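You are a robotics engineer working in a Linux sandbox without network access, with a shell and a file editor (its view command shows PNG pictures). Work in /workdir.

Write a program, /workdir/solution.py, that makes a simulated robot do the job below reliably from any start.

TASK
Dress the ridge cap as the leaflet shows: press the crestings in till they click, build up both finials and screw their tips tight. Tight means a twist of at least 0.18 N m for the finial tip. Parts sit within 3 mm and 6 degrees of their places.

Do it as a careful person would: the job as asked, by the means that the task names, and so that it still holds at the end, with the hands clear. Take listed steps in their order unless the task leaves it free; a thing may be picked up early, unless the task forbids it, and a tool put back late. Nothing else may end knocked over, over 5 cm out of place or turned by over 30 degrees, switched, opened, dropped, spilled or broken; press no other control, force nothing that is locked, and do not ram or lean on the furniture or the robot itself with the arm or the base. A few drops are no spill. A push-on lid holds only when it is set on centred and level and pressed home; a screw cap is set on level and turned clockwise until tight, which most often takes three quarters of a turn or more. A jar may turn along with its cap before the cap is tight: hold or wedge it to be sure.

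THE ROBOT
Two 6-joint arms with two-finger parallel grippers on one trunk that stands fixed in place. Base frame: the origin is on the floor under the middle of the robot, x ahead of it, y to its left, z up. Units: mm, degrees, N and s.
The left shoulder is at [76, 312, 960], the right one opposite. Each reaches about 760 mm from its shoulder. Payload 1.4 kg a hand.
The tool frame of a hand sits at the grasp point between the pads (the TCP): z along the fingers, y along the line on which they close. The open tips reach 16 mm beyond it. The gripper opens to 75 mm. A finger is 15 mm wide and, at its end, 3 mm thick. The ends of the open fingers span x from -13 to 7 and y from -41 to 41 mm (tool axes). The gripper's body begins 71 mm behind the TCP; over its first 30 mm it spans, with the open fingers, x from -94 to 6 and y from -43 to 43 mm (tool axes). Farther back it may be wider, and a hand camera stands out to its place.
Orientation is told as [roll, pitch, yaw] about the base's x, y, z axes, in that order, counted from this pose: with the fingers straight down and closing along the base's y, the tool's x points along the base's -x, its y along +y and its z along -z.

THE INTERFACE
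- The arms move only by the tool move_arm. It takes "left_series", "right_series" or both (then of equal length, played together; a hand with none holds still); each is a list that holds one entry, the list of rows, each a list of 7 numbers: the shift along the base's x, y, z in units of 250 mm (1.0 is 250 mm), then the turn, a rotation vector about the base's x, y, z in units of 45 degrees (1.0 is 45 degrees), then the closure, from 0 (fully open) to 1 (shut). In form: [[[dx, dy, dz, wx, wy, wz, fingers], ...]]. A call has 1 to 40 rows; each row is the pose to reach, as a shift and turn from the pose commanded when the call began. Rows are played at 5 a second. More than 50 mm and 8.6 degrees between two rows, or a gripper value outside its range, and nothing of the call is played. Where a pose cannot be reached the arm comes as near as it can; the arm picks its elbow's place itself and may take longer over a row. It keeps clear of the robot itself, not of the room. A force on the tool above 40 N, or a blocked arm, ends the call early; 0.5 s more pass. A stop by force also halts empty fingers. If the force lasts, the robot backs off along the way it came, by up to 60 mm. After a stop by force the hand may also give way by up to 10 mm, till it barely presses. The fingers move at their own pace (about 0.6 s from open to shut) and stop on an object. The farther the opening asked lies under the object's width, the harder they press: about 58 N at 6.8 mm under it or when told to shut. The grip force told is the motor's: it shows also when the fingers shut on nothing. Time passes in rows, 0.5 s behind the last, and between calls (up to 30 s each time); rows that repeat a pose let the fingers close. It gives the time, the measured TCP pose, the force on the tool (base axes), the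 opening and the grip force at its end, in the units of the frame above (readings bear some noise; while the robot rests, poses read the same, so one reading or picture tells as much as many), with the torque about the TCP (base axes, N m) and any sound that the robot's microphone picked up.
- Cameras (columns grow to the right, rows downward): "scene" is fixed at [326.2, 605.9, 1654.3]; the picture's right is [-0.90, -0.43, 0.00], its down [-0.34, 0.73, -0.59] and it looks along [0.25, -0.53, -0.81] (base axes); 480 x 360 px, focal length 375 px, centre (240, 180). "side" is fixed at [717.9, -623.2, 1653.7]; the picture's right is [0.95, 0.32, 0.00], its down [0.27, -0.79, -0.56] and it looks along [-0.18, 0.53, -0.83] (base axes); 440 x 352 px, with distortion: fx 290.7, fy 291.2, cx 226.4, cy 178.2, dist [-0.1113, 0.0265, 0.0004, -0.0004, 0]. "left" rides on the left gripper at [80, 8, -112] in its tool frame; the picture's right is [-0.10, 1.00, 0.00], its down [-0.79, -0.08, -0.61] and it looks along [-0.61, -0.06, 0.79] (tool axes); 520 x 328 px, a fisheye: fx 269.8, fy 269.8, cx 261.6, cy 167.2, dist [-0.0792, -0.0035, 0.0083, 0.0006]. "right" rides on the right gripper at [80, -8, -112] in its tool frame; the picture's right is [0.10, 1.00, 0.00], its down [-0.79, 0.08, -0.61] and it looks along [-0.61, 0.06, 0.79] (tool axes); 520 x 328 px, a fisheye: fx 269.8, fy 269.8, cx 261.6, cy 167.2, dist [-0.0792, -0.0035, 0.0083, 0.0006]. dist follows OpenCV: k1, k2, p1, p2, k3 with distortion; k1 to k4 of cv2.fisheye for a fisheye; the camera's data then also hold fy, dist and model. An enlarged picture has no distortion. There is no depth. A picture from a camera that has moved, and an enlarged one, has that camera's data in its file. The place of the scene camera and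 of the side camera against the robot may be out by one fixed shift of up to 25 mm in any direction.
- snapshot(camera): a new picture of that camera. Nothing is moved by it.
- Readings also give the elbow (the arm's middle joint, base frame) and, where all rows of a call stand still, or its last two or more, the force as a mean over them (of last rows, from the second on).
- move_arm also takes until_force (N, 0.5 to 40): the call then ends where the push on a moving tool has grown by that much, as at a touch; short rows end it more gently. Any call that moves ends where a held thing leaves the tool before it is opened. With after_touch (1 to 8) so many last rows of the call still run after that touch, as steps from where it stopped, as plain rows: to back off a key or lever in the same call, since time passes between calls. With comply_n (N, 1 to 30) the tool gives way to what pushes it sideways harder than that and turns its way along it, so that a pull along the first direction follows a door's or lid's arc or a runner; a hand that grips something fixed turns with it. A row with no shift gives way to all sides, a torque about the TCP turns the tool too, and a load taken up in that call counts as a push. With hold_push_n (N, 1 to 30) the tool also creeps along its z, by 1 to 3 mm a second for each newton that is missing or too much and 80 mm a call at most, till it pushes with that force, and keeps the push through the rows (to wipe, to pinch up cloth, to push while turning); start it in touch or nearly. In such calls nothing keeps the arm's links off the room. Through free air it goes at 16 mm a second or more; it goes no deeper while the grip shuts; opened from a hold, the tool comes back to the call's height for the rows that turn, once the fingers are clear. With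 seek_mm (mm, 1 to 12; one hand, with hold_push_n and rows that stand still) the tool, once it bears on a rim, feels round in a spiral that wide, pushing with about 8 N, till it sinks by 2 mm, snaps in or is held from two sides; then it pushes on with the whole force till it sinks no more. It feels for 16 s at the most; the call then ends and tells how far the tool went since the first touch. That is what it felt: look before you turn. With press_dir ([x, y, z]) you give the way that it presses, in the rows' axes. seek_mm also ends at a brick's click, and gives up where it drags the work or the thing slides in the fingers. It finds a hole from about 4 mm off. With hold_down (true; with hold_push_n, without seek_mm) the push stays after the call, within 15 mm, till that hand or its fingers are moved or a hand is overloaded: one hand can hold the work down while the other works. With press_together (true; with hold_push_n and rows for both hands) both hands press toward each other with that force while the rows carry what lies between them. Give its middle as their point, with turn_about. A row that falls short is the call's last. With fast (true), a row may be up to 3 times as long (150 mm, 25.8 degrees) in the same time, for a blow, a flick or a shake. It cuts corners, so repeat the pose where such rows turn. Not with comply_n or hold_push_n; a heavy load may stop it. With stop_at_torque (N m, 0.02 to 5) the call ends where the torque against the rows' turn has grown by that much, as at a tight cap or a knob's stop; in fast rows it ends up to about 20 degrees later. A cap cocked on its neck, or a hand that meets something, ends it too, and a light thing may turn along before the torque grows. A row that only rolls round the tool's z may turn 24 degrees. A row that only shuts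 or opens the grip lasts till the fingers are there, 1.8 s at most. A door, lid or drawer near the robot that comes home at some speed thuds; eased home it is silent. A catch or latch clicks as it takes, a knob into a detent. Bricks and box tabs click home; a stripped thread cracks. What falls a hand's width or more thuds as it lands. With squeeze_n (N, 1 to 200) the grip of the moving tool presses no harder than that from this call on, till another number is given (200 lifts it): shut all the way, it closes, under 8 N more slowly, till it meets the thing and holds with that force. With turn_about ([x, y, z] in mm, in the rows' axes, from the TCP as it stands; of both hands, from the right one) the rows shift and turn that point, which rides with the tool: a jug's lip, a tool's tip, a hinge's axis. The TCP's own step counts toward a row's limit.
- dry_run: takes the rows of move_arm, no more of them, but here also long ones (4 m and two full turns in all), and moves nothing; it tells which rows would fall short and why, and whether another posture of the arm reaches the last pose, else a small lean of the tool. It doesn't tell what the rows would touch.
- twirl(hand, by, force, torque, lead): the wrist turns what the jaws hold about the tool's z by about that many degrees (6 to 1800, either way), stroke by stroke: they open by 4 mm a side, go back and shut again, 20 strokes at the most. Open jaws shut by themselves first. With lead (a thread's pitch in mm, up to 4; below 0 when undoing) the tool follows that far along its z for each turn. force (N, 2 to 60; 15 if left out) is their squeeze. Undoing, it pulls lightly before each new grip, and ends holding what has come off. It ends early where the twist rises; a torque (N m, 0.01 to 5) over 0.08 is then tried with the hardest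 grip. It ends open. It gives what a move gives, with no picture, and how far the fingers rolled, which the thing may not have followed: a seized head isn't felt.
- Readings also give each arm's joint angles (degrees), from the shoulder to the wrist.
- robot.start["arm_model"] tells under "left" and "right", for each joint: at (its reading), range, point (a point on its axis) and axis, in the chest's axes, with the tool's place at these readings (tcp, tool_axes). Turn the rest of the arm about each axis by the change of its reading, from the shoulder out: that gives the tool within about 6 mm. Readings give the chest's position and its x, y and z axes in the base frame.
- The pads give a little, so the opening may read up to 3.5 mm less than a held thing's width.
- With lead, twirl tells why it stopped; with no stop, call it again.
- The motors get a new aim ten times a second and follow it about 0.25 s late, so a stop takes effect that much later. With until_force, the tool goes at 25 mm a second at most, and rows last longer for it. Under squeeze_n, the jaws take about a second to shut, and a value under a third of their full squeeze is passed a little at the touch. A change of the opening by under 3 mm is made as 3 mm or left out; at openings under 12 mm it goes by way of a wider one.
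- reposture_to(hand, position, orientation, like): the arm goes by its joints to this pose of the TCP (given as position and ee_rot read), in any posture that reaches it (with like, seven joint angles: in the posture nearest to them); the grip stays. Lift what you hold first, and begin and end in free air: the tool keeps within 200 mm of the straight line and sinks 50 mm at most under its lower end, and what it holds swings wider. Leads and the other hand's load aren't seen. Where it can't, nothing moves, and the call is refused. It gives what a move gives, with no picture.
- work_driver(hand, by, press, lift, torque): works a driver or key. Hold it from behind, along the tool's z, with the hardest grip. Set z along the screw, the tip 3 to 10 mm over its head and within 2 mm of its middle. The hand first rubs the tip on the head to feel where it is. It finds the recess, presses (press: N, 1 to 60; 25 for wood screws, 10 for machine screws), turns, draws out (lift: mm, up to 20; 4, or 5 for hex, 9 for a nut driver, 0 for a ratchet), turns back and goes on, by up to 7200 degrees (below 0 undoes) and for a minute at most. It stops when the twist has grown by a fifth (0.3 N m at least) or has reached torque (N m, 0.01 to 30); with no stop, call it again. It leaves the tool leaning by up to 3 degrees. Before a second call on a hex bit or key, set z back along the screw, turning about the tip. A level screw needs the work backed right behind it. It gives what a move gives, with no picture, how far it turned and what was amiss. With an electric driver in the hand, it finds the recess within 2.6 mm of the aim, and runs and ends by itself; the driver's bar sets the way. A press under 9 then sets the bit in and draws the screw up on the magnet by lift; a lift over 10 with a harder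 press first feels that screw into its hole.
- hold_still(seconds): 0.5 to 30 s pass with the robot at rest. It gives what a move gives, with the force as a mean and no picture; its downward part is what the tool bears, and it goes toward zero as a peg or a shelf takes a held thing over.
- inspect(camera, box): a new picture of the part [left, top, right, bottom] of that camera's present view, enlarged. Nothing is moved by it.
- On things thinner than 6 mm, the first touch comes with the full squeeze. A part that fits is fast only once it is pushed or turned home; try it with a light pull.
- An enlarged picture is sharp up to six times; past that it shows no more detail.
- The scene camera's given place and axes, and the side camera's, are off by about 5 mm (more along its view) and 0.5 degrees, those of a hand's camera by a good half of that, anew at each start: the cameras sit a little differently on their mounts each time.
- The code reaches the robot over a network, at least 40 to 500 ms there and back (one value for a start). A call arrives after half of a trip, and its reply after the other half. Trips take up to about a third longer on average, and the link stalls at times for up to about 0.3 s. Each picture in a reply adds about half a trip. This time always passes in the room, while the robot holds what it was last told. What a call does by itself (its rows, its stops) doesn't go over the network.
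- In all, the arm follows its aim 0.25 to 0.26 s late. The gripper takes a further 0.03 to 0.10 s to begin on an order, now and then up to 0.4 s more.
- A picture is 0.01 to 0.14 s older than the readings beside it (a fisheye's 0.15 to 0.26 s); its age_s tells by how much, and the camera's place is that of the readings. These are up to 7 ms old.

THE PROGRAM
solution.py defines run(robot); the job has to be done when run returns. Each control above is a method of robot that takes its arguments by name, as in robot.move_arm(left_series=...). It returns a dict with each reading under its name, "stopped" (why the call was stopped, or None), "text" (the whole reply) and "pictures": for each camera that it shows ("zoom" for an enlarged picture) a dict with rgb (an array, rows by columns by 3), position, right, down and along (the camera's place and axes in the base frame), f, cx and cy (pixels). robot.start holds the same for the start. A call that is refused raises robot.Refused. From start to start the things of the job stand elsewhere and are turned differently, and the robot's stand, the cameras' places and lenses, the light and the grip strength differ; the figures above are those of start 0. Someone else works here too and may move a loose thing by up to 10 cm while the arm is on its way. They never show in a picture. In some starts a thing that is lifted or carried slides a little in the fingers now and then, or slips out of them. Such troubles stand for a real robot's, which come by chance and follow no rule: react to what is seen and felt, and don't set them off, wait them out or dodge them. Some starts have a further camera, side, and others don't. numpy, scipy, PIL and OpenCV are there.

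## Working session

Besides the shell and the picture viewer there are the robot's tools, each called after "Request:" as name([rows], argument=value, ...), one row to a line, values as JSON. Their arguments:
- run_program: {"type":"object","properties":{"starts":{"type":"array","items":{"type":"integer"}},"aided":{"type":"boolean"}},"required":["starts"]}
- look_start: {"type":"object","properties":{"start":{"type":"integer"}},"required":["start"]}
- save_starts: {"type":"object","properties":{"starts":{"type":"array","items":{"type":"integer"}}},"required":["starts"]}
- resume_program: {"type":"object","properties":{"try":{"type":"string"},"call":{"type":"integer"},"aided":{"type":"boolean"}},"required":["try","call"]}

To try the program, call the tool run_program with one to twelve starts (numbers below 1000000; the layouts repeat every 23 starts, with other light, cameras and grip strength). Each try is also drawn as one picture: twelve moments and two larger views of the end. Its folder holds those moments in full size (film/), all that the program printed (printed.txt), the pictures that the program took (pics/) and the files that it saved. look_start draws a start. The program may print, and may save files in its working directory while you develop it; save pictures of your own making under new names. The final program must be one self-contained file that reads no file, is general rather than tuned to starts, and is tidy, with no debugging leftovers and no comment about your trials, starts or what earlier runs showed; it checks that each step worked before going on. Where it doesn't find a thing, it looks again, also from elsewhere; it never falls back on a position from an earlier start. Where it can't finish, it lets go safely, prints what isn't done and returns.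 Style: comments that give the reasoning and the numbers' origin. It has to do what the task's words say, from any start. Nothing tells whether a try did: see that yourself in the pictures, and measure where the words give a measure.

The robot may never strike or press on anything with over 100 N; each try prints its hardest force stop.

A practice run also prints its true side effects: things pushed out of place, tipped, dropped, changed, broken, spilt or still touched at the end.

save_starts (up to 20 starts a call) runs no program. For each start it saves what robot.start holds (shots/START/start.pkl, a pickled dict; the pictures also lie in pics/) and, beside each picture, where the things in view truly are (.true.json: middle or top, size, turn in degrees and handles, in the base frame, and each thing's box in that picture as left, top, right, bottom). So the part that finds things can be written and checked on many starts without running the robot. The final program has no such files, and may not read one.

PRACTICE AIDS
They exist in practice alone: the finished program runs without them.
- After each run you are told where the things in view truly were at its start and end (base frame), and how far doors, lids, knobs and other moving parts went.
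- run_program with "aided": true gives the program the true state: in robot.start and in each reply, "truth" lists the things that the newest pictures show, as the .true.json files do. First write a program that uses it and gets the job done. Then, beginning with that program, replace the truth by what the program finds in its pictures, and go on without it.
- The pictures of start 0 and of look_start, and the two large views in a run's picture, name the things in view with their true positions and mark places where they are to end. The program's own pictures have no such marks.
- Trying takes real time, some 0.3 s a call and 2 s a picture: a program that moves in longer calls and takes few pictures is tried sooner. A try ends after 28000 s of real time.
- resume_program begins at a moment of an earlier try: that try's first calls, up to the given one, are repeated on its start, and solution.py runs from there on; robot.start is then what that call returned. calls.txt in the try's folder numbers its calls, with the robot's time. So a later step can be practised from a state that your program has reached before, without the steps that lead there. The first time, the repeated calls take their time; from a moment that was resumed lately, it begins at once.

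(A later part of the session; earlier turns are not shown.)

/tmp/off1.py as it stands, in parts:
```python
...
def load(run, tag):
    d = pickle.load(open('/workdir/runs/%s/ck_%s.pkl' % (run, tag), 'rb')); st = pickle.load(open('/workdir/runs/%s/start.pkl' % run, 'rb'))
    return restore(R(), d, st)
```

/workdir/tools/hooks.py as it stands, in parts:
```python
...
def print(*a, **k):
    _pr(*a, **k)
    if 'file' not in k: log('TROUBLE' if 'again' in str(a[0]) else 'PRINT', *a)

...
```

View /workdir/runs/072_start240/film.png

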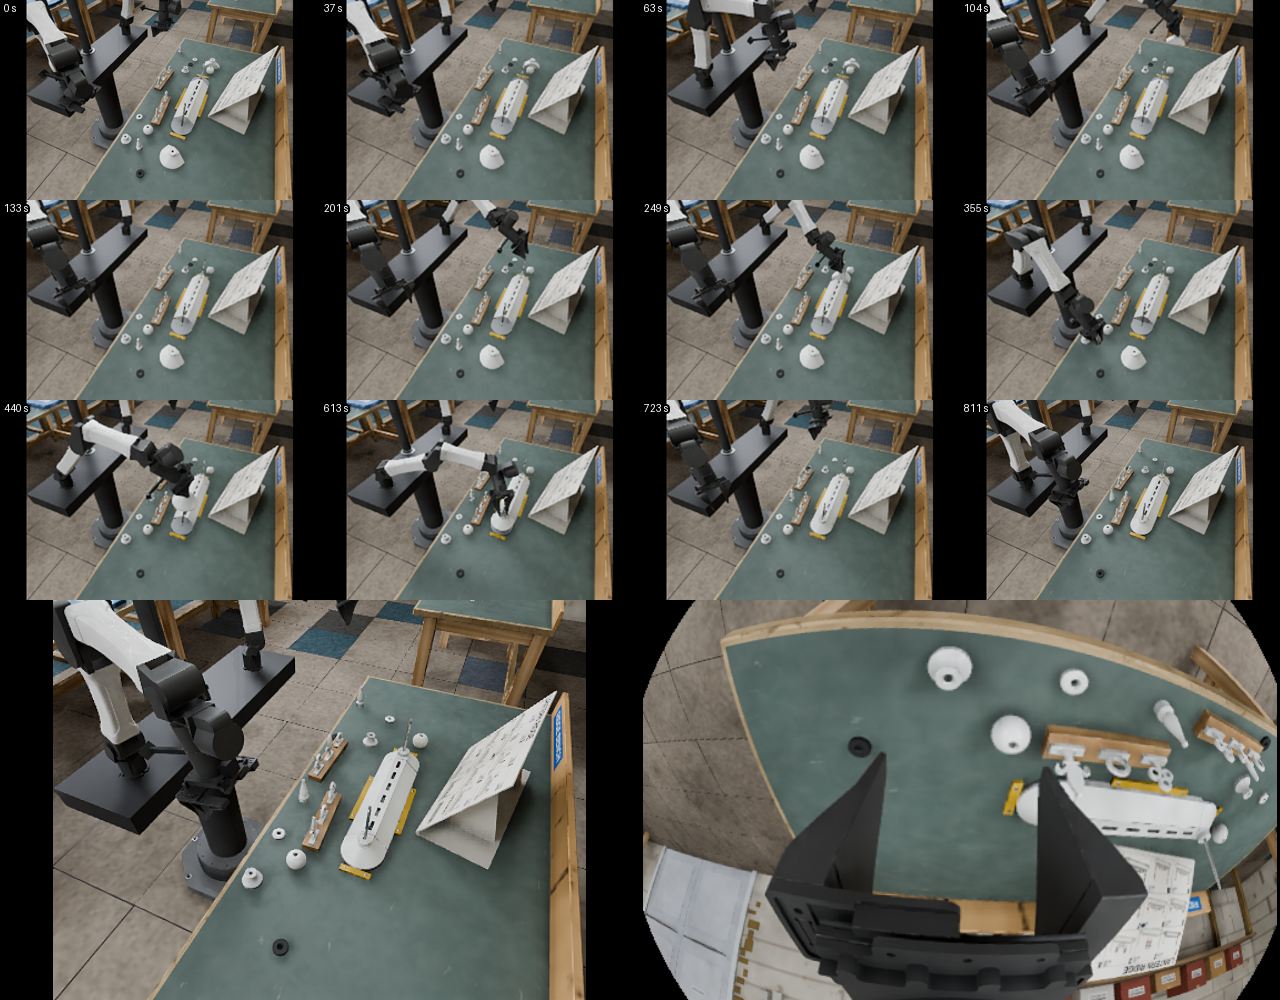

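```bash
cd /workdir; python3 - <<'E'
import pickle,numpy as np
np.set_printoptions(precision=1,suppress=True,linewidth=200)
M=pickle.load(open('runs/072_start240/moves.pkl','rb'))
for m in M:
    if 470<=m['n']<=478 and m['arm']=='right' or 526<=m['n']<=549: print(m['n'],m['arm'][0],m['by'],m['done'],'q',m['q'],'aim-q',m['aims'][-1]-m['q'],'tool',m['tool'][:3,3],len(m['aims']))
E
grep -E "^\[(4[0-9][0-9]|5[0-4][0-9]) " runs/072_start240/log.txt | grep -E "EXTRA|sync" | cut -c1-200 | tail
```

```text
470 r follow True q [-34.6 -10.  107.8  46.   86.2  -8.5] aim-q [-0.7  0.5 -6.8  5.  -2.8  2.9] tool [ 317.4 -479.6 1019.4] 2
471 r follow True q [-34.4  -5.9 108.   46.   85.8  -8.1] aim-q [-0.3  1.2 -7.   5.  -2.7  3. ] tool [ 321.  -479.1  996.7] 2
472 r follow True q [-34.6  -6.5 107.9  46.4  85.5  -7.8] aim-q [-0.6 -0.4 -6.8  4.6 -2.6  2.9] tool [ 319.2 -478.9 1000.1] 2
473 r follow True q [-34.5  -6.4 107.9  46.4  85.5  -7.6] aim-q [-0.7  1.6 -6.9  4.6 -2.8  2.9] tool [ 319.7 -477.9  998.9] 2
474 r follow True q [-34.6  -6.1 107.9  46.4  85.2  -7.6] aim-q [-0.6  1.6 -6.9  4.6 -2.7  3.1] tool [ 319.9 -477.7  997.7] 2
475 r follow True q [-34.3  -5.7 107.8  46.4  84.8  -7.3] aim-q [-0.3  1.3 -6.8  4.6 -2.5  3. ] tool [ 322.5 -475.5  996.6] 2
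476 r follow True q [-34.4  -9.6 107.4  46.7  84.8  -6.7] aim-q [-0.7  0.5 -6.4  4.3 -2.6  2.6] tool [ 319.4 -474.4 1018.2] 3
527 l follow True q [20.4 28.4 62.4 66.3 97.6 18.3] aim-q [ 0.6 -2.1 -0.7  0.5 -1.   0.6] tool [ 469.6  151.9 1007.4] 10
528 l follow True q [20.5 28.4 62.1 66.7 97.4 18.3] aim-q [ 0.6 -2.4  1.5 -2.  -1.1 -1. ] tool [ 468.7  151.4 1008.4] 2
529 l rest True q [20.4 28.4 61.7 66.9 97.6 18.4] aim-q [ 0.2 -0.3  0.5 -0.5 -0.3 -0.2] tool [ 469.7  152.5 1009.7] 2
533 l rest True q [20.2 28.5 61.4 67.  97.5 18.4] aim-q [ 0.1 -0.3  0.5 -0.5 -0.1 -0.2] tool [ 469.6  152.6 1011.6] 2
535 l follow True q [-35.6  -3.5 102.9  49.4  85.8  -9.8] aim-q [-0.6 -0.6 -0.4 -1.2 -2.3 -1.6] tool [ 333.2  485.  1010.8] 16
536 l follow True q [-36.1  -5.7 102.7  50.1  84.7 -10.5] aim-q [-0.5 -2.3  1.8  0.4 -1.7 -1.4] tool [ 330.1  481.2 1022.6] 2
537 r follow True q [22.4 28.3 68.5 60.6 98.  20.6] aim-q [-0.6  1.3 -7.   4.7 -1.9  2.2] tool [ 463.3 -148.9  980.2] 16
538 r follow True q [22.  27.  68.4 61.1 97.7 21.3] aim-q [-1.  -0.6 -7.4  4.6 -2.   1.9] tool [ 461.6 -151.4  989.3] 3
539 r follow True q [21.8 27.2 68.3 61.7 97.1 21.4] aim-q [-1.2  2.2 -7.7  4.5 -1.8  2.2] tool [ 459.6 -150.9  988.8] 2
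540 r follow True q [21.4 27.8 67.9 61.9 97.1 21.5] aim-q [-1.1  2.1 -7.6  4.6 -1.8  2.2] tool [ 460.9 -152.9  985.9] 2
541 r follow True q [21.5 28.1 67.6 62.3 97.1 21.6] aim-q [-1.2  1.9 -7.5  4.4 -1.9  2.2] tool [ 460.6 -153.   985.3] 3
542 r follow True q [21.4 28.  67.8 62.3 97.1 21.6] aim-q [-1.2  1.9 -7.8  4.6 -1.8  2.2] tool [ 460.  -153.5  984.4] 3
543 r follow True q [-34.1  -5.6 109.5  43.7  86.9  -7.7] aim-q [-1.   1.2 -7.   3.4 -3.4  0.7] tool [ 323.2 -482.   989.3] 16
544 r follow True q [-34.2  -7.4 109.2  44.3  86.2  -7.8] aim-q [-1.2 -0.1 -7.1  4.8 -3.2  2.2] tool [ 321.9 -479.4  999.8] 3
545 r follow True q [-34.8  -6.2 108.9  44.7  85.4  -7.8] aim-q [-0.7  1.6 -7.4  4.9 -2.8  2.8] tool [ 321.3 -480.5  994.9] 2
546 r follow True q [-33.9  -6.  107.9  45.7  85.3  -7.2] aim-q [-0.3  1.6 -6.6  4.4 -2.9  2.8] tool [ 324.7 -475.6  998. ] 3
547 r follow True q [-34.3  -5.9 107.8  46.1  85.2  -7. ] aim-q [-1.   1.5 -6.7  4.5 -3.   2.8] tool [ 322.2 -476.9  997.6] 2
548 r follow True q [-34.6  -6.  107.7  46.7  84.9  -6.8] aim-q [-0.9  0.3 -6.7  4.2 -2.7  2.6] tool [ 320.8 -475.8  998. ] 2
549 l follow True q [-17.5  12.1  86.5  65.4  85.9 -17.6] aim-q [-0.1  0.4 -0.1  0.2 -1.5 -1.6] tool [385.6 398.6 997.1] 7
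[518 929s] EXTRA {'heard': 'thud'}
```

```bash
cd /workdir && wc -l src/* && cat src/50_arm*
```

```text
    19 src/00_head.py
   174 src/10_geometry.py
   118 src/20_shapes.py
   137 src/30_pictures.py
    87 src/40_belief.py
   276 src/50_arm.py
   232 src/60_eyes.py
    80 src/65_room.py
   320 src/70_survey.py
   263 src/75_plans.py
   532 src/80_skills.py
    14 src/90_job.py
  2252 total

# ---------------------------------------------------------------- an arm

JOINTS = [0, 1, 3, 4, 5, 6]      # the third of the seven readings belongs to no joint
OPEN = 75.0

# Measured on the arms: how many degrees the aim must lead a joint before friction lets it move,
# and how many N m each further degree puts on it.
FRICTION_LEAD = np.array([0.42, 1.6, 0.95, 1.1, 0.8, 0.8])
STIFFNESS = np.array([1.35, 1.35, 1.35, 0.18, 0.18, 0.18])
# How far a joint's reading may be off, in degrees: the hand is said to lie 2 to 6 degrees off.
OFFSET = np.array([1, 1, 1, 2.5, 2.5, 2.5])
# What is left of a joint's error, in degrees, once its offset, sag and play are accounted for.
WANDER = np.array([0.12, 0.12, 0.15, 0.2, 0.2, 0.2])
# How far a joint may come to rest off its goal, and how far it turns to take up its play.
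JITTER = np.array([0.1, 0.25, 0.3, 0.35, 0.16, 0.14])
BACKLASH = 0.3
SWAY = np.full(3, 0.5)           # the same for the trunk, in mm


class Arm:
    """Moves one arm by its joints, against their friction, and knows where the hand truly is.

    Joint angles are always those that the motors read. Poses are true ones in the room.
    """

    def __init__(self, robot, name, belief):
        self.robot, self.name, self.belief = robot, name, belief
        self.side = 1 if name == "left" else -1
        start = robot.start
        model = start["arm_model"][name]
        chest = pose(start["chest position"], np.transpose(start["chest axes"]))
        self.zero = np.array(model["at"])[JOINTS]
        self.limits = np.array(model["range"])[JOINTS].T
        self.points = apply(chest, model["point"])[JOINTS]
        self.axes = unit(np.array(model["axis"])[JOINTS] @ chest[:3, :3].T)
        tool_axes = Rotation.from_matrix(np.transpose(model["tool_axes"])).as_matrix()
        self.zero_pose = chest @ pose(model["tcp"], tool_axes)

        self.offset = belief.add(OFFSET)
        # Degrees per N m of weight, and degrees by which a link trails its motor.
        self.sag = belief.add([0.01, 0.1, 0.1, 0.3, 0.3, 0.01], [0, 0, 0, 0.4, 0.3, 0])
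        self.play = belief.add([0.04, 0.03, 0.03, 0.06, 0.08, 0.08], [-0.1, 0, 0, -0.08, -0.15, -0.13])
        self.wander = belief.add(WANDER)
        self.base = belief.add([2, 2, 6])                               # mm
        self.sway = belief.add(SWAY)
        self.mount = belief.add([3, 3, 3, 0.3, 0.3, 0.3])               # the camera on the hand

        self.q, self.way, self.sounds = self.zero, np.zeros(6), ""
        self.note(start)
        self.told_mount = inverse(self.told_pose(start)) @ View(start["pictures"][name]).told_pose
        self.aim, self.aim_known, self.other = self.q, False, None
        self.lead, self.droop = FRICTION_LEAD, np.zeros(6)
        self.closure, self.unseen = 0.0, np.zeros(6)
        self.held, self.gripped, self.taken_at = None, OPEN, None

    # ------------------------------------------------------------ kinematics

    def chain(self, q):
        """The tool's pose, and each joint's point and axis, of a faultless arm."""
        R, t = np.eye(3), np.zeros(3)
        points, axes = np.empty((6, 3)), np.empty((6, 3))
        for j in range(6):
            points[j], axes[j] = R @ self.points[j] + t, R @ self.axes[j]
            R = R @ turn(self.axes[j] * (q[j] - self.zero[j]))
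            t = points[j] - R @ self.points[j]
        return pose(t, R) @ self.zero_pose, points, axes

    def rates(self, q):
        """The tool's pose, and its shift (mm) and turn (degrees) per degree of each joint."""
        T, points, axes = self.chain(q)
        return T, np.vstack([np.radians(np.cross(axes, T[:3, 3] - points)).T, axes.T])

    def solve(self, goal, q):
        """The faultless arm's angles for a pose, from q on, and by how many mm they miss it."""
        weight = np.array([1, 1, 1, 3, 3, 3])      # a degree counts as 3 mm
        for _ in range(40):
            T, J = self.rates(q)
            miss = weight * np.r_[goal[:3, 3] - T[:3, 3], turn_of(goal @ inverse(T))]
            if np.linalg.norm(miss) < 0.02:
                break
            J = J * weight[:, None]
            step = np.linalg.solve(J.T @ J + 0.003 * np.eye(6), J.T @ miss)
            q, before = np.clip(q + step * min(1, 20 / np.abs(step).max()), *self.limits), q
            if np.abs(q - before).max() < 0.001:
                break
        return q, np.linalg.norm(miss)

    def weight_torques(self, q):
        """Roughly what the arm's own weight puts on each joint, in N m."""
        T, points, axes = self.chain(q)
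        places, newtons = np.vstack([points[2:], apply(T, (-40, 0, -90))]), [12, 9, 4, 4, 7]
        return np.array([sum(w * np.cross(p - points[j], -UP) @ axes[j] for w, p in
                             list(zip(newtons, places))[max(j - 1, 0):]) for j in range(6)]) / 1000

    def errors(self, torques, mean):
        return (mean[self.offset] + mean[self.sag] * torques + mean[self.play] * self.way
                + mean[self.wander])

    def true_chain(self, q, mean, torques=None):
        torques = self.weight_torques(q) if torques is None else torques
        T, points, axes = self.chain(q + self.errors(torques, mean))
        shift = mean[self.base] + mean[self.sway]
        return pose(shift) @ T, points + shift, axes

    def tool(self, q=None):
        """Where the hand truly is, or would be at these readings."""
        return self.true_chain(self.q if q is None else q, self.belief.mean)[0]

    def joints_for(self, goal, near=None):
        """The readings at which the hand truly has that pose, and how far they miss it."""
        mean = self.belief.mean
        true, miss = self.solve(pose(-mean[self.base] - mean[self.sway]) @ goal,
                                self.q if near is None else near)
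        return true - self.errors(self.weight_torques(true - mean[self.offset]), mean), miss

    def beyond_reach(self, T):
        """A quick test that spares solving for most of the poses that are too far away."""
        wrist = self.points[5] + self.axes[5] * (self.axes[5] @ (self.points[4] - self.points[5]))
        links = np.linalg.norm(np.diff([*self.points[1:4], wrist], axis=0), axis=1).sum()
        return np.linalg.norm(apply(T @ inverse(self.zero_pose), wrist) - self.points[1]) > links + 20

    def room_in_joints(self, q):
        """Degrees to the nearest joint limit."""
        return min((q - self.limits[0]).min(), (self.limits[1] - q).min())

    # ------------------------------------------------------------ readings

    def told_pose(self, reply):
        R = Rotation.from_euler("xyz", reply[self.name + "_ee_rot"], degrees=True).as_matrix()
        return pose(reply[self.name + "_position"], R @ hand_axes(0, 0))

    def note(self, reply):
        self.reply = reply
        self.width = reply[self.name + "_grip_width"]
        self.twist = reply[self.name + "_ft_torque"][2]
        self.sounds += reply.get("heard", "")
        self.note_pose(self.told_pose(reply), np.array(reply[self.name + "_joint angles"])[JOINTS])

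    def holding(self):
        """Whether the shut fingers still have their part between them, and not just its rod."""
        return self.width > self.gripped / 3

    def note_pose(self, told, near):
        # The pose is told in finer steps than the angles are, so they are taken from it.
        self.q = self.solve(told, near)[0]

    # ------------------------------------------------------------ moving

    def send(self, aims, closures, **options):
        """Plays joint aims, with rows put in where a step is longer than a row may be."""
        if not self.aim_known:
            self.sync()
        aims = np.clip(aims, self.limits[0] + 0.5, self.limits[1] - 0.5)
        poses, grips = [self.chain(self.aim)[0]], [self.closure]
        stride = 3 if options.get("fast") else 1
        for aim, closure in zip(aims, closures):
            A, B = poses[-1], self.chain(aim)[0]
            n = 1 + int(max(np.linalg.norm(B[:3, 3] - A[:3, 3]) / 48,
                            np.linalg.norm(turn_of(B @ inverse(A))) / 8.3) / stride)
            poses += [between(A, B, k / n) for k in range(1, n + 1)]
            grips += [closure] * n
        before = self.q
        for first in range(0, len(poses) - 1, 40):
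            A = poses[first]
            rows = [[*(B[:3, 3] - A[:3, 3]) / 250, *turn_of(B @ inverse(A)) / 45, grip]
                    for B, grip in list(zip(poses, grips))[first + 1:first + 41]]
            reply = self.robot.move_arm(**{self.name + "_series": [np.array(rows).tolist()]}, **options)
            self.note(reply)
            done = not reply["stopped"] and not any("out of reach" in key for key in reply)
            if not done:
                break
        self.aim, self.closure = aims[-1], closures[-1]
        self.unseen += np.abs(self.q - before)
        if not done:
            # The robot then aims both arms at poses that it measured at some untold moment.
            self.aim, self.aim_known, self.other.aim_known = self.q, False, False
        return done

    def sync(self):
        """Makes the robot's aim known: rows only ever tell it how to change."""
        self.aim = self.q
        try:
            self.note(self.robot.reposture_to(
                hand=self.name, position=list(self.reply[self.name + "_position"]),
                orientation=list(self.reply[self.name + "_ee_rot"]),
                like=list(self.reply[self.name + "_joint angles"])))
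            self.aim_known = True
        except self.robot.Refused:
            pass      # as at the very edge of its reach; the next move tries again

    def follow(self, path, width=None, free=True, push=None, **options):
        """Takes the joints through a list of angles, each aim led on by what friction holds back.

        A joint that is to stand still gets no lead, so its friction holds it. With push the aims
        are set off by what the joints need to put that force on the tool. In free air the leads
        are learnt from where the joints come to rest.
        """
        before = at = self.q
        aims, way = [], np.zeros(6)
        for q in path:
            moves = np.abs(q - at) > 0.04
            way, at = np.where(moves, np.sign(q - at), way), np.where(moves, q, at)
            aims.append(q + self.droop + way * self.lead)
            if push is not None:
                aims[-1] = aims[-1] + self.yield_under(push, q)
        closure = self.closure if width is None else 1 - np.clip(width / OPEN, 0, 1)
        done = self.send(aims + aims[-1:], [closure] * (len(aims) + 1), **options)
        for step in np.diff([before, *(path if len(path) > 1 else [self.q])], axis=0):
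            self.way = np.clip(self.way + 2 * step / BACKLASH, -1, 1)
        if done and free:
            short = np.clip(way * (path[-1] - self.q), -1, 1)
            # A joint that didn't move at all may need much more than it fell short by.
            short += 0.2 * FRICTION_LEAD * (way != 0) * (np.abs(self.q - before) < 0.06)
            self.droop = np.clip(self.droop + 0.2 * way * short, -FRICTION_LEAD, FRICTION_LEAD)
            self.lead = np.clip(self.lead + 0.3 * short, 0.6 * FRICTION_LEAD, 1.6 * FRICTION_LEAD)
        return done

    def rest(self):
        """Takes the lead off the aims, so that the joints stop creeping, and waits a little:
        a picture shows the room as it was a quarter of a second before."""
        if not self.aim_known or np.abs(self.aim - self.q - self.droop).max() > 0.3:
            self.send([self.q + self.droop] * 2, [self.closure] * 2)

    def off_by(self, goal, point, tolerance):
        """How a point of the hand misses its place at the goal, in shares of the tolerances
        (three shifts, three turns), and how each joint changes that."""
        T = self.tool()
        J = self.rates(self.q)[1]
        J[:3] += np.radians(np.cross(J[3:].T, T[:3, :3] @ point)).T
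        miss = np.r_[apply(goal, point) - apply(T, point), turn_of(goal @ inverse(T))]
        return miss / tolerance, J / np.reshape(tolerance, (6, 1))

    def settle(self, goal, point, tolerance, tries=10):
        """Nudges the joints till the readings put a point of the hand at its place.

        Every joint that is moved comes to rest a little off, so only those are moved that gain
        more than that. Returns the largest miss, as a share of its tolerance.
        """
        least = np.inf
        for _ in range(tries):
            miss, J = self.off_by(goal, point, tolerance)
            # A miss that grows that much means that the hand bears on something.
            if not 1 < np.abs(miss).max() < least + 8:
                break
            least = min(least, np.abs(miss).max())
            choices = []
            for joints in (list(c) for n in range(1, 7) for c in combinations(range(6), n)):
                step, A = np.zeros(6), J[:, joints]
                step[joints] = np.linalg.solve(A.T @ A + 0.05 * np.eye(len(joints)), A.T @ miss)
                risk = 0.2 * np.square(A * JITTER[joints]).sum() + 0.05 * step @ step
                choices.append((np.square(miss - J @ step).sum() + risk, step))
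            self.follow([self.q + min(choices, key=lambda choice: choice[0])[1]])
        return np.abs(self.off_by(goal, point, tolerance)[0]).max()

    def yield_under(self, force, q):
        """By how many degrees the joints' aims must lie ahead for the tool to put out that force."""
        return np.degrees(self.rates(q)[1][:3].T @ force) / 1000 / STIFFNESS

    def line(self, goals, step=25.0):
        """Joint angles along straight lines through the poses, at about step mm a row."""
        path, A = [self.q], self.tool()
        for B in goals:
            length = max(np.linalg.norm(B[:3, 3] - A[:3, 3]), 5 * np.linalg.norm(turn_of(B @ inverse(A))))
            n = 1 + int(length / step)
            for k in range(1, n + 1):
                path.append(self.joints_for(between(A, B, k / n), path[-1])[0])
            A = B
        return path[1:]

    def go(self, *goals, step=25.0, **options):
        return self.follow(self.line(goals, step), **options)

    def grip(self, width, **options):
        """Sets the fingers and waits for them, with the arm's aim as it is."""
        self.send([self.aim] * 2, [1 - np.clip(width / OPEN, 0, 1)] * 2, **options)
```

```bash
cd /workdir && cat src/70_survey*
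```

```text
# ---------------------------------------------------------------- finding the things

# Places of the tool (x, y to the arm's side, z, lean, bearing to the arm's side) from which its
# camera overlooks its half of the table. All are well above the rods and the leaflet.
LOOKOUTS = [(470, 150, 1010, 22, 0), (385, 160, 1000, 15, 0), (385, 400, 1000, 15, 0),
            (530, 400, 1000, 27, 0), (500, 300, 1010, 25, -25), (480, 500, 1000, 25, 30)]
PARKED = (330, 480, 1020, 30, 25)
# The shares of its outline on edges by which a thing counts as found, as still there, and as not
# gone. Wrong shapes reach 0.4 among white things, and 0.15 on the bare mat.
SURE, LIKELY, FAINT = 0.55, 0.45, 0.25


def beside(arm, x, y, z, lean, bearing):
    return pose((x, arm.side * y, z), hand_axes(lean, arm.side * bearing))


class Trouble(Exception):
    """A step can't be done as things stand."""


class Bench:
    """The arms, and the things on the table as far as they have been found."""

    def __init__(self, robot):
        self.belief, self.mishaps = Belief(), (Trouble, robot.Refused, np.linalg.LinAlgError)
        self.arms = [Arm(robot, name, self.belief) for name in ("left", "right")]
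        self.arms[0].other, self.arms[1].other = self.arms[::-1]
        self.ridge = Thing(self.belief)
        self.spare = [Thing(self.belief) for _ in range(2 * len(HEIGHT) + 1)]
        self.things, self.emptied, self.dropped = [], [], set()

    def cloud(self, *left_out):
        """Points on all that the hands have to keep clear of."""
        racks = [self.ridge.at() @ T for T in self.emptied]
        racks += [thing.at() for thing in self.things if thing.loose and thing.kind in CRESTINGS and not thing.flat]
        return np.vstack([apply(self.ridge.at(), CLOUDS["cleats"])] + [apply(T, CLOUDS["rack"]) for T in racks]
                         + [apply(thing.at(), CLOUDS[thing.kind]) for thing in self.things
                            if not thing.holder and thing not in left_out])

    def travel(self, arm, goal, width=None):
        """Each leg of the route has to be seen done before the next, or the soft arm cuts corners."""
        for T in route(arm, goal, self.cloud()):
            for attempt in range(7):
                if np.linalg.norm((arm.tool() - T)[:3, 3]) < (15 if attempt else 0 if T is goal else 1):
                    break
                if attempt == 6:
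                    raise Trouble(f"the {arm.name} arm is held up")
                arm.go(T, width=width)
                if arm.held:
                    self.check_grip(arm)

    def visit(self, arm, lookout):
        self.park(arm.other)
        self.travel(arm, beside(arm, *lookout), None if arm.held else OPEN)

    def check_grip(self, arm):
        if not arm.holding():
            raise Trouble(f"the {arm.held.kind} isn't in the hand")

    def look(self, arm, *spots):
        """Fits the arm and the known things to a wide picture, and then to enlarged ones of the
        spots (a point of the room, and how many mm round it)."""
        look = Look(arm, self.things)
        for thing in self.things:
            if thing.holder is arm:
                thing.may_slide(0.7, 1)
            elif not thing.fitted_to:
                thing.doubt(0.25, 0.05, 0.03, 0.1)
        # Nothing is taken for settled, or an early misfit would never be shaken off.
        self.belief.loosen(arm.offset, [0.05, 0.05, 0.05, 0.1, 0.1, 0.1])
        self.belief.loosen(arm.base, 0.3)
        targets = [thing for thing in self.things if thing.holder is None]
        look.accept([look.wide], targets, look.search(look.wide, targets)[0])
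        if arm.held:
            look.accept([look.wide], [arm.held], look.search(look.wide, [arm.held], boldness=2)[0])
            targets.append(arm.held)
        for thing in targets:
            if (thing.loose or thing.holder) and look.seen[thing] > 25 and look.proof[thing] < LIKELY:
                self.seek_nearby(look, thing)
        if spots:
            look.accept([look.enlarge(*spot) for spot in spots], targets, self.belief.mean)
        for thing in targets:
            if thing.kind == "hood" and not thing.fitted_to and look.seen[thing] > 60 and look.quality[thing] < 0.72:
                self.seek_turned(look, look.views[-1], thing)
        return look

    def seek_turned(self, look, view, hood):
        """A hood's cone fits its picture however it is turned, so other turns are tried for its flat end."""
        before, results = self.belief.cov.copy(), []
        self.belief.loosen(hood.slot[5:], 20)
        for angle in range(-60, 61, 6):
            mean = self.belief.mean.copy()
            mean[hood.slot[5]] += angle
            mean = look.refine([view], [hood], mean, (4, 3, 2))[0]
            results.append((look.quality[hood] + 0.07 * (angle == 0), angle, mean))
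        _, angle, mean = max(results)
        if angle:
            look.accept([view], [hood], mean, (3, 2))
        else:
            self.belief.cov = before

    def seek_nearby(self, look, thing):
        """Follows a part that has slid in the fingers or been nudged on the table."""
        before = self.belief.mean.copy(), self.belief.cov.copy(), thing.guess
        if thing.holder:
            thing.may_slide(6, 10)
        else:
            thing.put(thing.at(), 10, 0.5, 0.2, 6)
        mean = look.refine([look.wide], [thing], look.search(look.wide, [thing])[0])[0]
        if look.quality[thing] > max(SURE, look.proof[thing] + 0.2):
            look.accept([look.wide], [thing], mean, (3, 2))
        else:
            self.belief.mean, self.belief.cov, thing.guess = before

    def calibrate(self, arm):
        """Finds from the open fingers how the camera sits on the hand."""
        look = Look(arm, [])
        mean = look.search(look.wide, [1, -1])[0]
        look.accept([look.wide], [1, -1], mean)
        for side in (1, -1):
            look.enlarge(apply(arm.tool(), (0, side * arm.width / 2, -5)), 35)
        look.accept(look.views, [1, -1], self.belief.mean)
        return min(look.quality.values()) > 0.5

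    def find_ridge(self, look):
        """Looks for a white bar of the ridge's size, and returns the belief's mean for the best fit
        of the ridge's outline to it."""
        white, _, free = look.masks()
        cell = 5
        grid = np.stack(np.meshgrid(np.arange(400, 950, cell), np.arange(-500, 500, cell), TABLE + 30), -1)[:, :, 0]
        at = look.wide.pixels(apply(inverse(look.camera()), grid)).astype(np.float32)
        plan = cv2.remap(((white - 0.4) * free).astype(np.float32), at[..., 0], at[..., 1], cv2.INTER_LINEAR)
        around = np.stack(np.meshgrid(*[np.arange(-40, 41) * cell] * 2, 0), -1)[:, :, 0]
        guesses = []
        for yaw in range(0, 180, 6):
            beyond = (np.abs(apply(standing(0, 0, 0, -yaw), around)[..., :2]) - (152, 48)).max(-1)
            inside, outside = beyond < 0, (beyond > 10) & (beyond < 35)
            match = cv2.filter2D(plan, -1, inside / inside.sum() - outside / outside.sum(),
                                 borderType=cv2.BORDER_CONSTANT)
            guesses.append((match.max(), *grid.reshape(-1, 3)[match.argmax(), :2], yaw))
        ridge, results = self.ridge, []
        ridge.kind = "ridge"
        look.things = [ridge]
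        for _, x, y, yaw in sorted(guesses)[-4:]:
            ridge.put(standing(x, y, TABLE, yaw), 20, 0.1, 0.05, 5)
            mean = look.refine([look.wide], [ridge], look.search(look.wide, [ridge], 20000)[0],
                               (10, 8, 6, 4, 3, 2))[0]
            results.append((look.quality[ridge], len(results), ridge.guess, mean))
        _, _, guess, mean = max(results)
        ridge.put(guess, 20, 0.1, 0.05, 5)
        return mean

    def take_bearings(self, arm):
        """Fits an arm that knows little of its errors to the ridge, with both rods enlarged."""
        look, ridge = Look(arm, self.things), self.ridge
        before = self.belief.mean
        if ridge in self.things:
            mean = look.search(look.wide, [thing for thing in self.things if not thing.holder], 20000)[0]
        else:
            mean = self.find_ridge(look)
        self.belief.mean = look.refine([look.wide], [ridge], mean)[0]
        for x in (-ROD_X, ROD_X):
            look.enlarge(apply(ridge.at(), (x, 0, 85)), 110)
        mean = look.shake(look.views, ridge)
        look.refine(look.views, [ridge], mean, (2,))
        if look.quality[ridge] < SURE:
            self.belief.mean = before
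            return False
        look.accept(look.views, [ridge], mean, (3, 2))
        self.things[:] = [ridge] + [thing for thing in self.things if thing is not ridge]
        return True

    def identify(self, look, pixel):
        """Tries every part's shape on an enlarged picture of a spot, and keeps one that fits."""
        view = look.enlarge(look.on_level(pixel, 25), 65)
        thing, trials = self.spare[-1], []
        look.things = self.things + [thing]

        def suppose(kind, yaw, tilt, propped=False):
            R = turn((0, 0, yaw)) @ turn((tilt, 0, 0))
            thing.kind, thing.guess = kind, pose(R=R)
            middle = R @ thing.shape.middle
            # A cresting may come to rest in, on or against its rack, so its height is open then.
            prop = 8 if kind in CRESTINGS and kind in self.dropped else 4 * propped
            foot = RACK_TOP * (kind in CRESTINGS and not tilt) + prop - (thing.shape.corners @ R[2]).min()
            x, y, _ = look.on_level(pixel, foot + 0.8 * middle[2]) - middle
            thing.put(pose((x, y, TABLE + foot), R), 9, *((prop, 7) if prop else (1, 0.2)), 10)

        # What was dropped may lie on its side or be propped on something, and may have felled others.
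        fallen = [(kind, tilt) for kind, tilt in LYING.items() if self.dropped and kind in FINIAL]
        fallen += [(kind, LYING[kind] + slope) for kind in self.dropped & set(CRESTINGS) for slope in (-28, 0, 20)]
        for kind, tilt in [*product(HEIGHT, [0]), *fallen]:
            for yaw in range(0, 360 if tilt or kind == "hood" else 180 if kind in CRESTINGS else 1, 30):
                suppose(kind, yaw, tilt)
                trials.append((look.search(view, [thing], 800, finest=4)[1], (kind, yaw, tilt)))
        guesses = [guess for _, guess in sorted(trials, reverse=True)]
        guesses = guesses[:4] + [(*guess, True) for guess in guesses if guess[0] in self.dropped - {"globe"}][:4]
        results = []
        for guess in guesses:
            suppose(*guess)
            mean = look.refine([view], [thing], look.search(view, [thing], finest=2)[0], (8, 6, 4, 3, 2))[0]
            # Such freedom has to pay for itself.
            results.append((look.quality[thing] * (look.seen[thing] > 40) - 0.1 * any(guess[2:]), guess, mean))
        quality, guess, mean = max(results, key=lambda result: result[0])
        kind, look.things = guess[0], self.things
        # White on white, a part's inner edges may not show. Then it has to beat the other shapes clearly.
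        rival = max([0] + [other for other, (other_kind, *_), _ in results if other_kind != kind])
        if quality < np.clip(1.5 * rival, LIKELY, SURE):
            return None
        suppose(*guess)
        thing.stands = kind != "globe" and not guess[2]
        self.things.append(self.spare.pop())
        look.accept([view], [thing], mean, (3, 2))
        if kind == "hood":
            self.seek_turned(look, view, thing)
        thing.credit = look.proof[thing]
        # One on the same spot was known before. There are two of a kind, so a third is a mistake.
        twins = [other for other in self.things if other.kind == kind]
        for other in twins[:-1]:
            if other.loose and np.linalg.norm((other.at() - thing.at())[:3, 3]) < 25:
                other.credit = 0
        weakest = min((other for other in twins if not other.holder), key=lambda other: other.credit)
        if len(twins) > 2 or weakest.credit == 0:
            self.forget(weakest)
        return thing

    def forget(self, thing):
        self.things.remove(thing)
        thing.holder = thing.fitted_to = None
        self.spare.append(thing)

    def discover(self, look):
        """Drops what the wide picture fails to show, and identifies its white and dark spots that
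        nothing explains."""
        for thing in [thing for thing in self.things if thing.loose and look.seen[thing] > 25]:
            thing.credit = look.proof[thing]
            if thing.credit < 0.3:
                self.forget(thing)
        white, dark, free = look.masks()
        spots = ((white | dark) & free).astype(np.uint8)
        eye = look.camera()[:3, 3]
        # The leaflet is one large patch once its print is bridged.
        count, labels, stats, middles = cv2.connectedComponentsWithStats(
            cv2.morphologyEx(spots, cv2.MORPH_CLOSE, np.ones((3, 3))))
        scale = np.linalg.norm(look.on_level(middles[1:], 25) - eye, axis=1) / look.wide.focal[0]
        area = np.r_[0, stats[1:, cv2.CC_STAT_AREA] * scale ** 2]
        spots &= ((area > 200) & (area < 12000))[labels]
        for _ in range(16):
            depth = cv2.distanceTransform(spots, cv2.DIST_L2, 3)
            if depth.max() < 2.5:
                break
            pixel = np.array(np.unravel_index(depth.argmax(), depth.shape)[::-1], float)
            scale = np.linalg.norm(look.on_level(pixel, 25) - eye) / look.wide.focal[0]
            patch = np.argwhere(spots & (labels == labels.flat[depth.argmax()]))[:, ::-1]
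            for _ in range(3):
                near = patch[np.linalg.norm(patch - pixel, axis=1) * scale < 45]
                pixel = near.mean(0)
            if (len(near) * scale ** 2 > 200 and scale < 2.2 and not self.by_leaflet(look.on_level(pixel, 25))
                    and self.identify(look, pixel)):
                spots &= look.masks()[2]
                near = near[np.linalg.norm(near - pixel, axis=1) * scale < 10]
            spots[near[:, 1], near[:, 0]] = 0

    def by_leaflet(self, point):
        """Whether a point lies behind the ridge, where the leaflet stands and shows parts of its own."""
        ridge = self.ridge.at()
        along, across, _ = apply(inverse(ridge), point)
        return abs(along) < 240 and across * np.sign(ridge[0, 1]) > 60

    def missing(self):
        return [kind for kind in HEIGHT if sum(thing.kind == kind for thing in self.things) < 2]

    def survey(self):
        """Each arm finds how its camera sits, and then where it stands among the things."""
        for arm in self.arms:
            calibrated = oriented = False
            for k, lookout in enumerate(LOOKOUTS):
                if k >= 4 and oriented:
                    break
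                arm.go(beside(arm, *lookout), step=40, width=OPEN)
                calibrated = calibrated or self.calibrate(arm)
                oriented = oriented or self.take_bearings(arm)
                if oriented:
                    look = self.look(arm)
                    # Wrong bearings show from the next lookout.
                    if look.proof[self.ridge] < LIKELY:
                        self.reorient(arm)
                    else:
                        self.discover(look)
            arm.go(beside(arm, *PARKED), step=40)
            if not oriented:
                raise Trouble("the ridge cap isn't to be seen")
        for thing in self.things:
            thing.stands = True

    def reorient(self, arm):
        """Takes an arm's errors and the ridge's place for unknown again, in case a misfit has crept in."""
        self.ridge.doubt(10, 0.1, 0.05, 3)
        self.belief.loosen(arm.offset, OFFSET)
        self.belief.loosen(arm.base, 3)
        for lookout in LOOKOUTS:
            self.visit(arm, lookout)
            if self.take_bearings(arm):
                break
        self.look(arm)
        self.park(arm)

    def search(self, kind, arms):
        """Goes from lookout to lookout till both parts of a kind are known."""
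        for lookouts, arm in product((LOOKOUTS[:4], LOOKOUTS[4:]), arms):
            for lookout in lookouts:
                if kind in self.missing():
                    self.visit(arm, lookout)
                    self.discover(self.look(arm))
            self.park(arm)

    def park(self, arm):
        if np.linalg.norm((arm.tool() - beside(arm, *PARKED))[:3, 3]) > 40:
            self.travel(arm, beside(arm, *PARKED))
```

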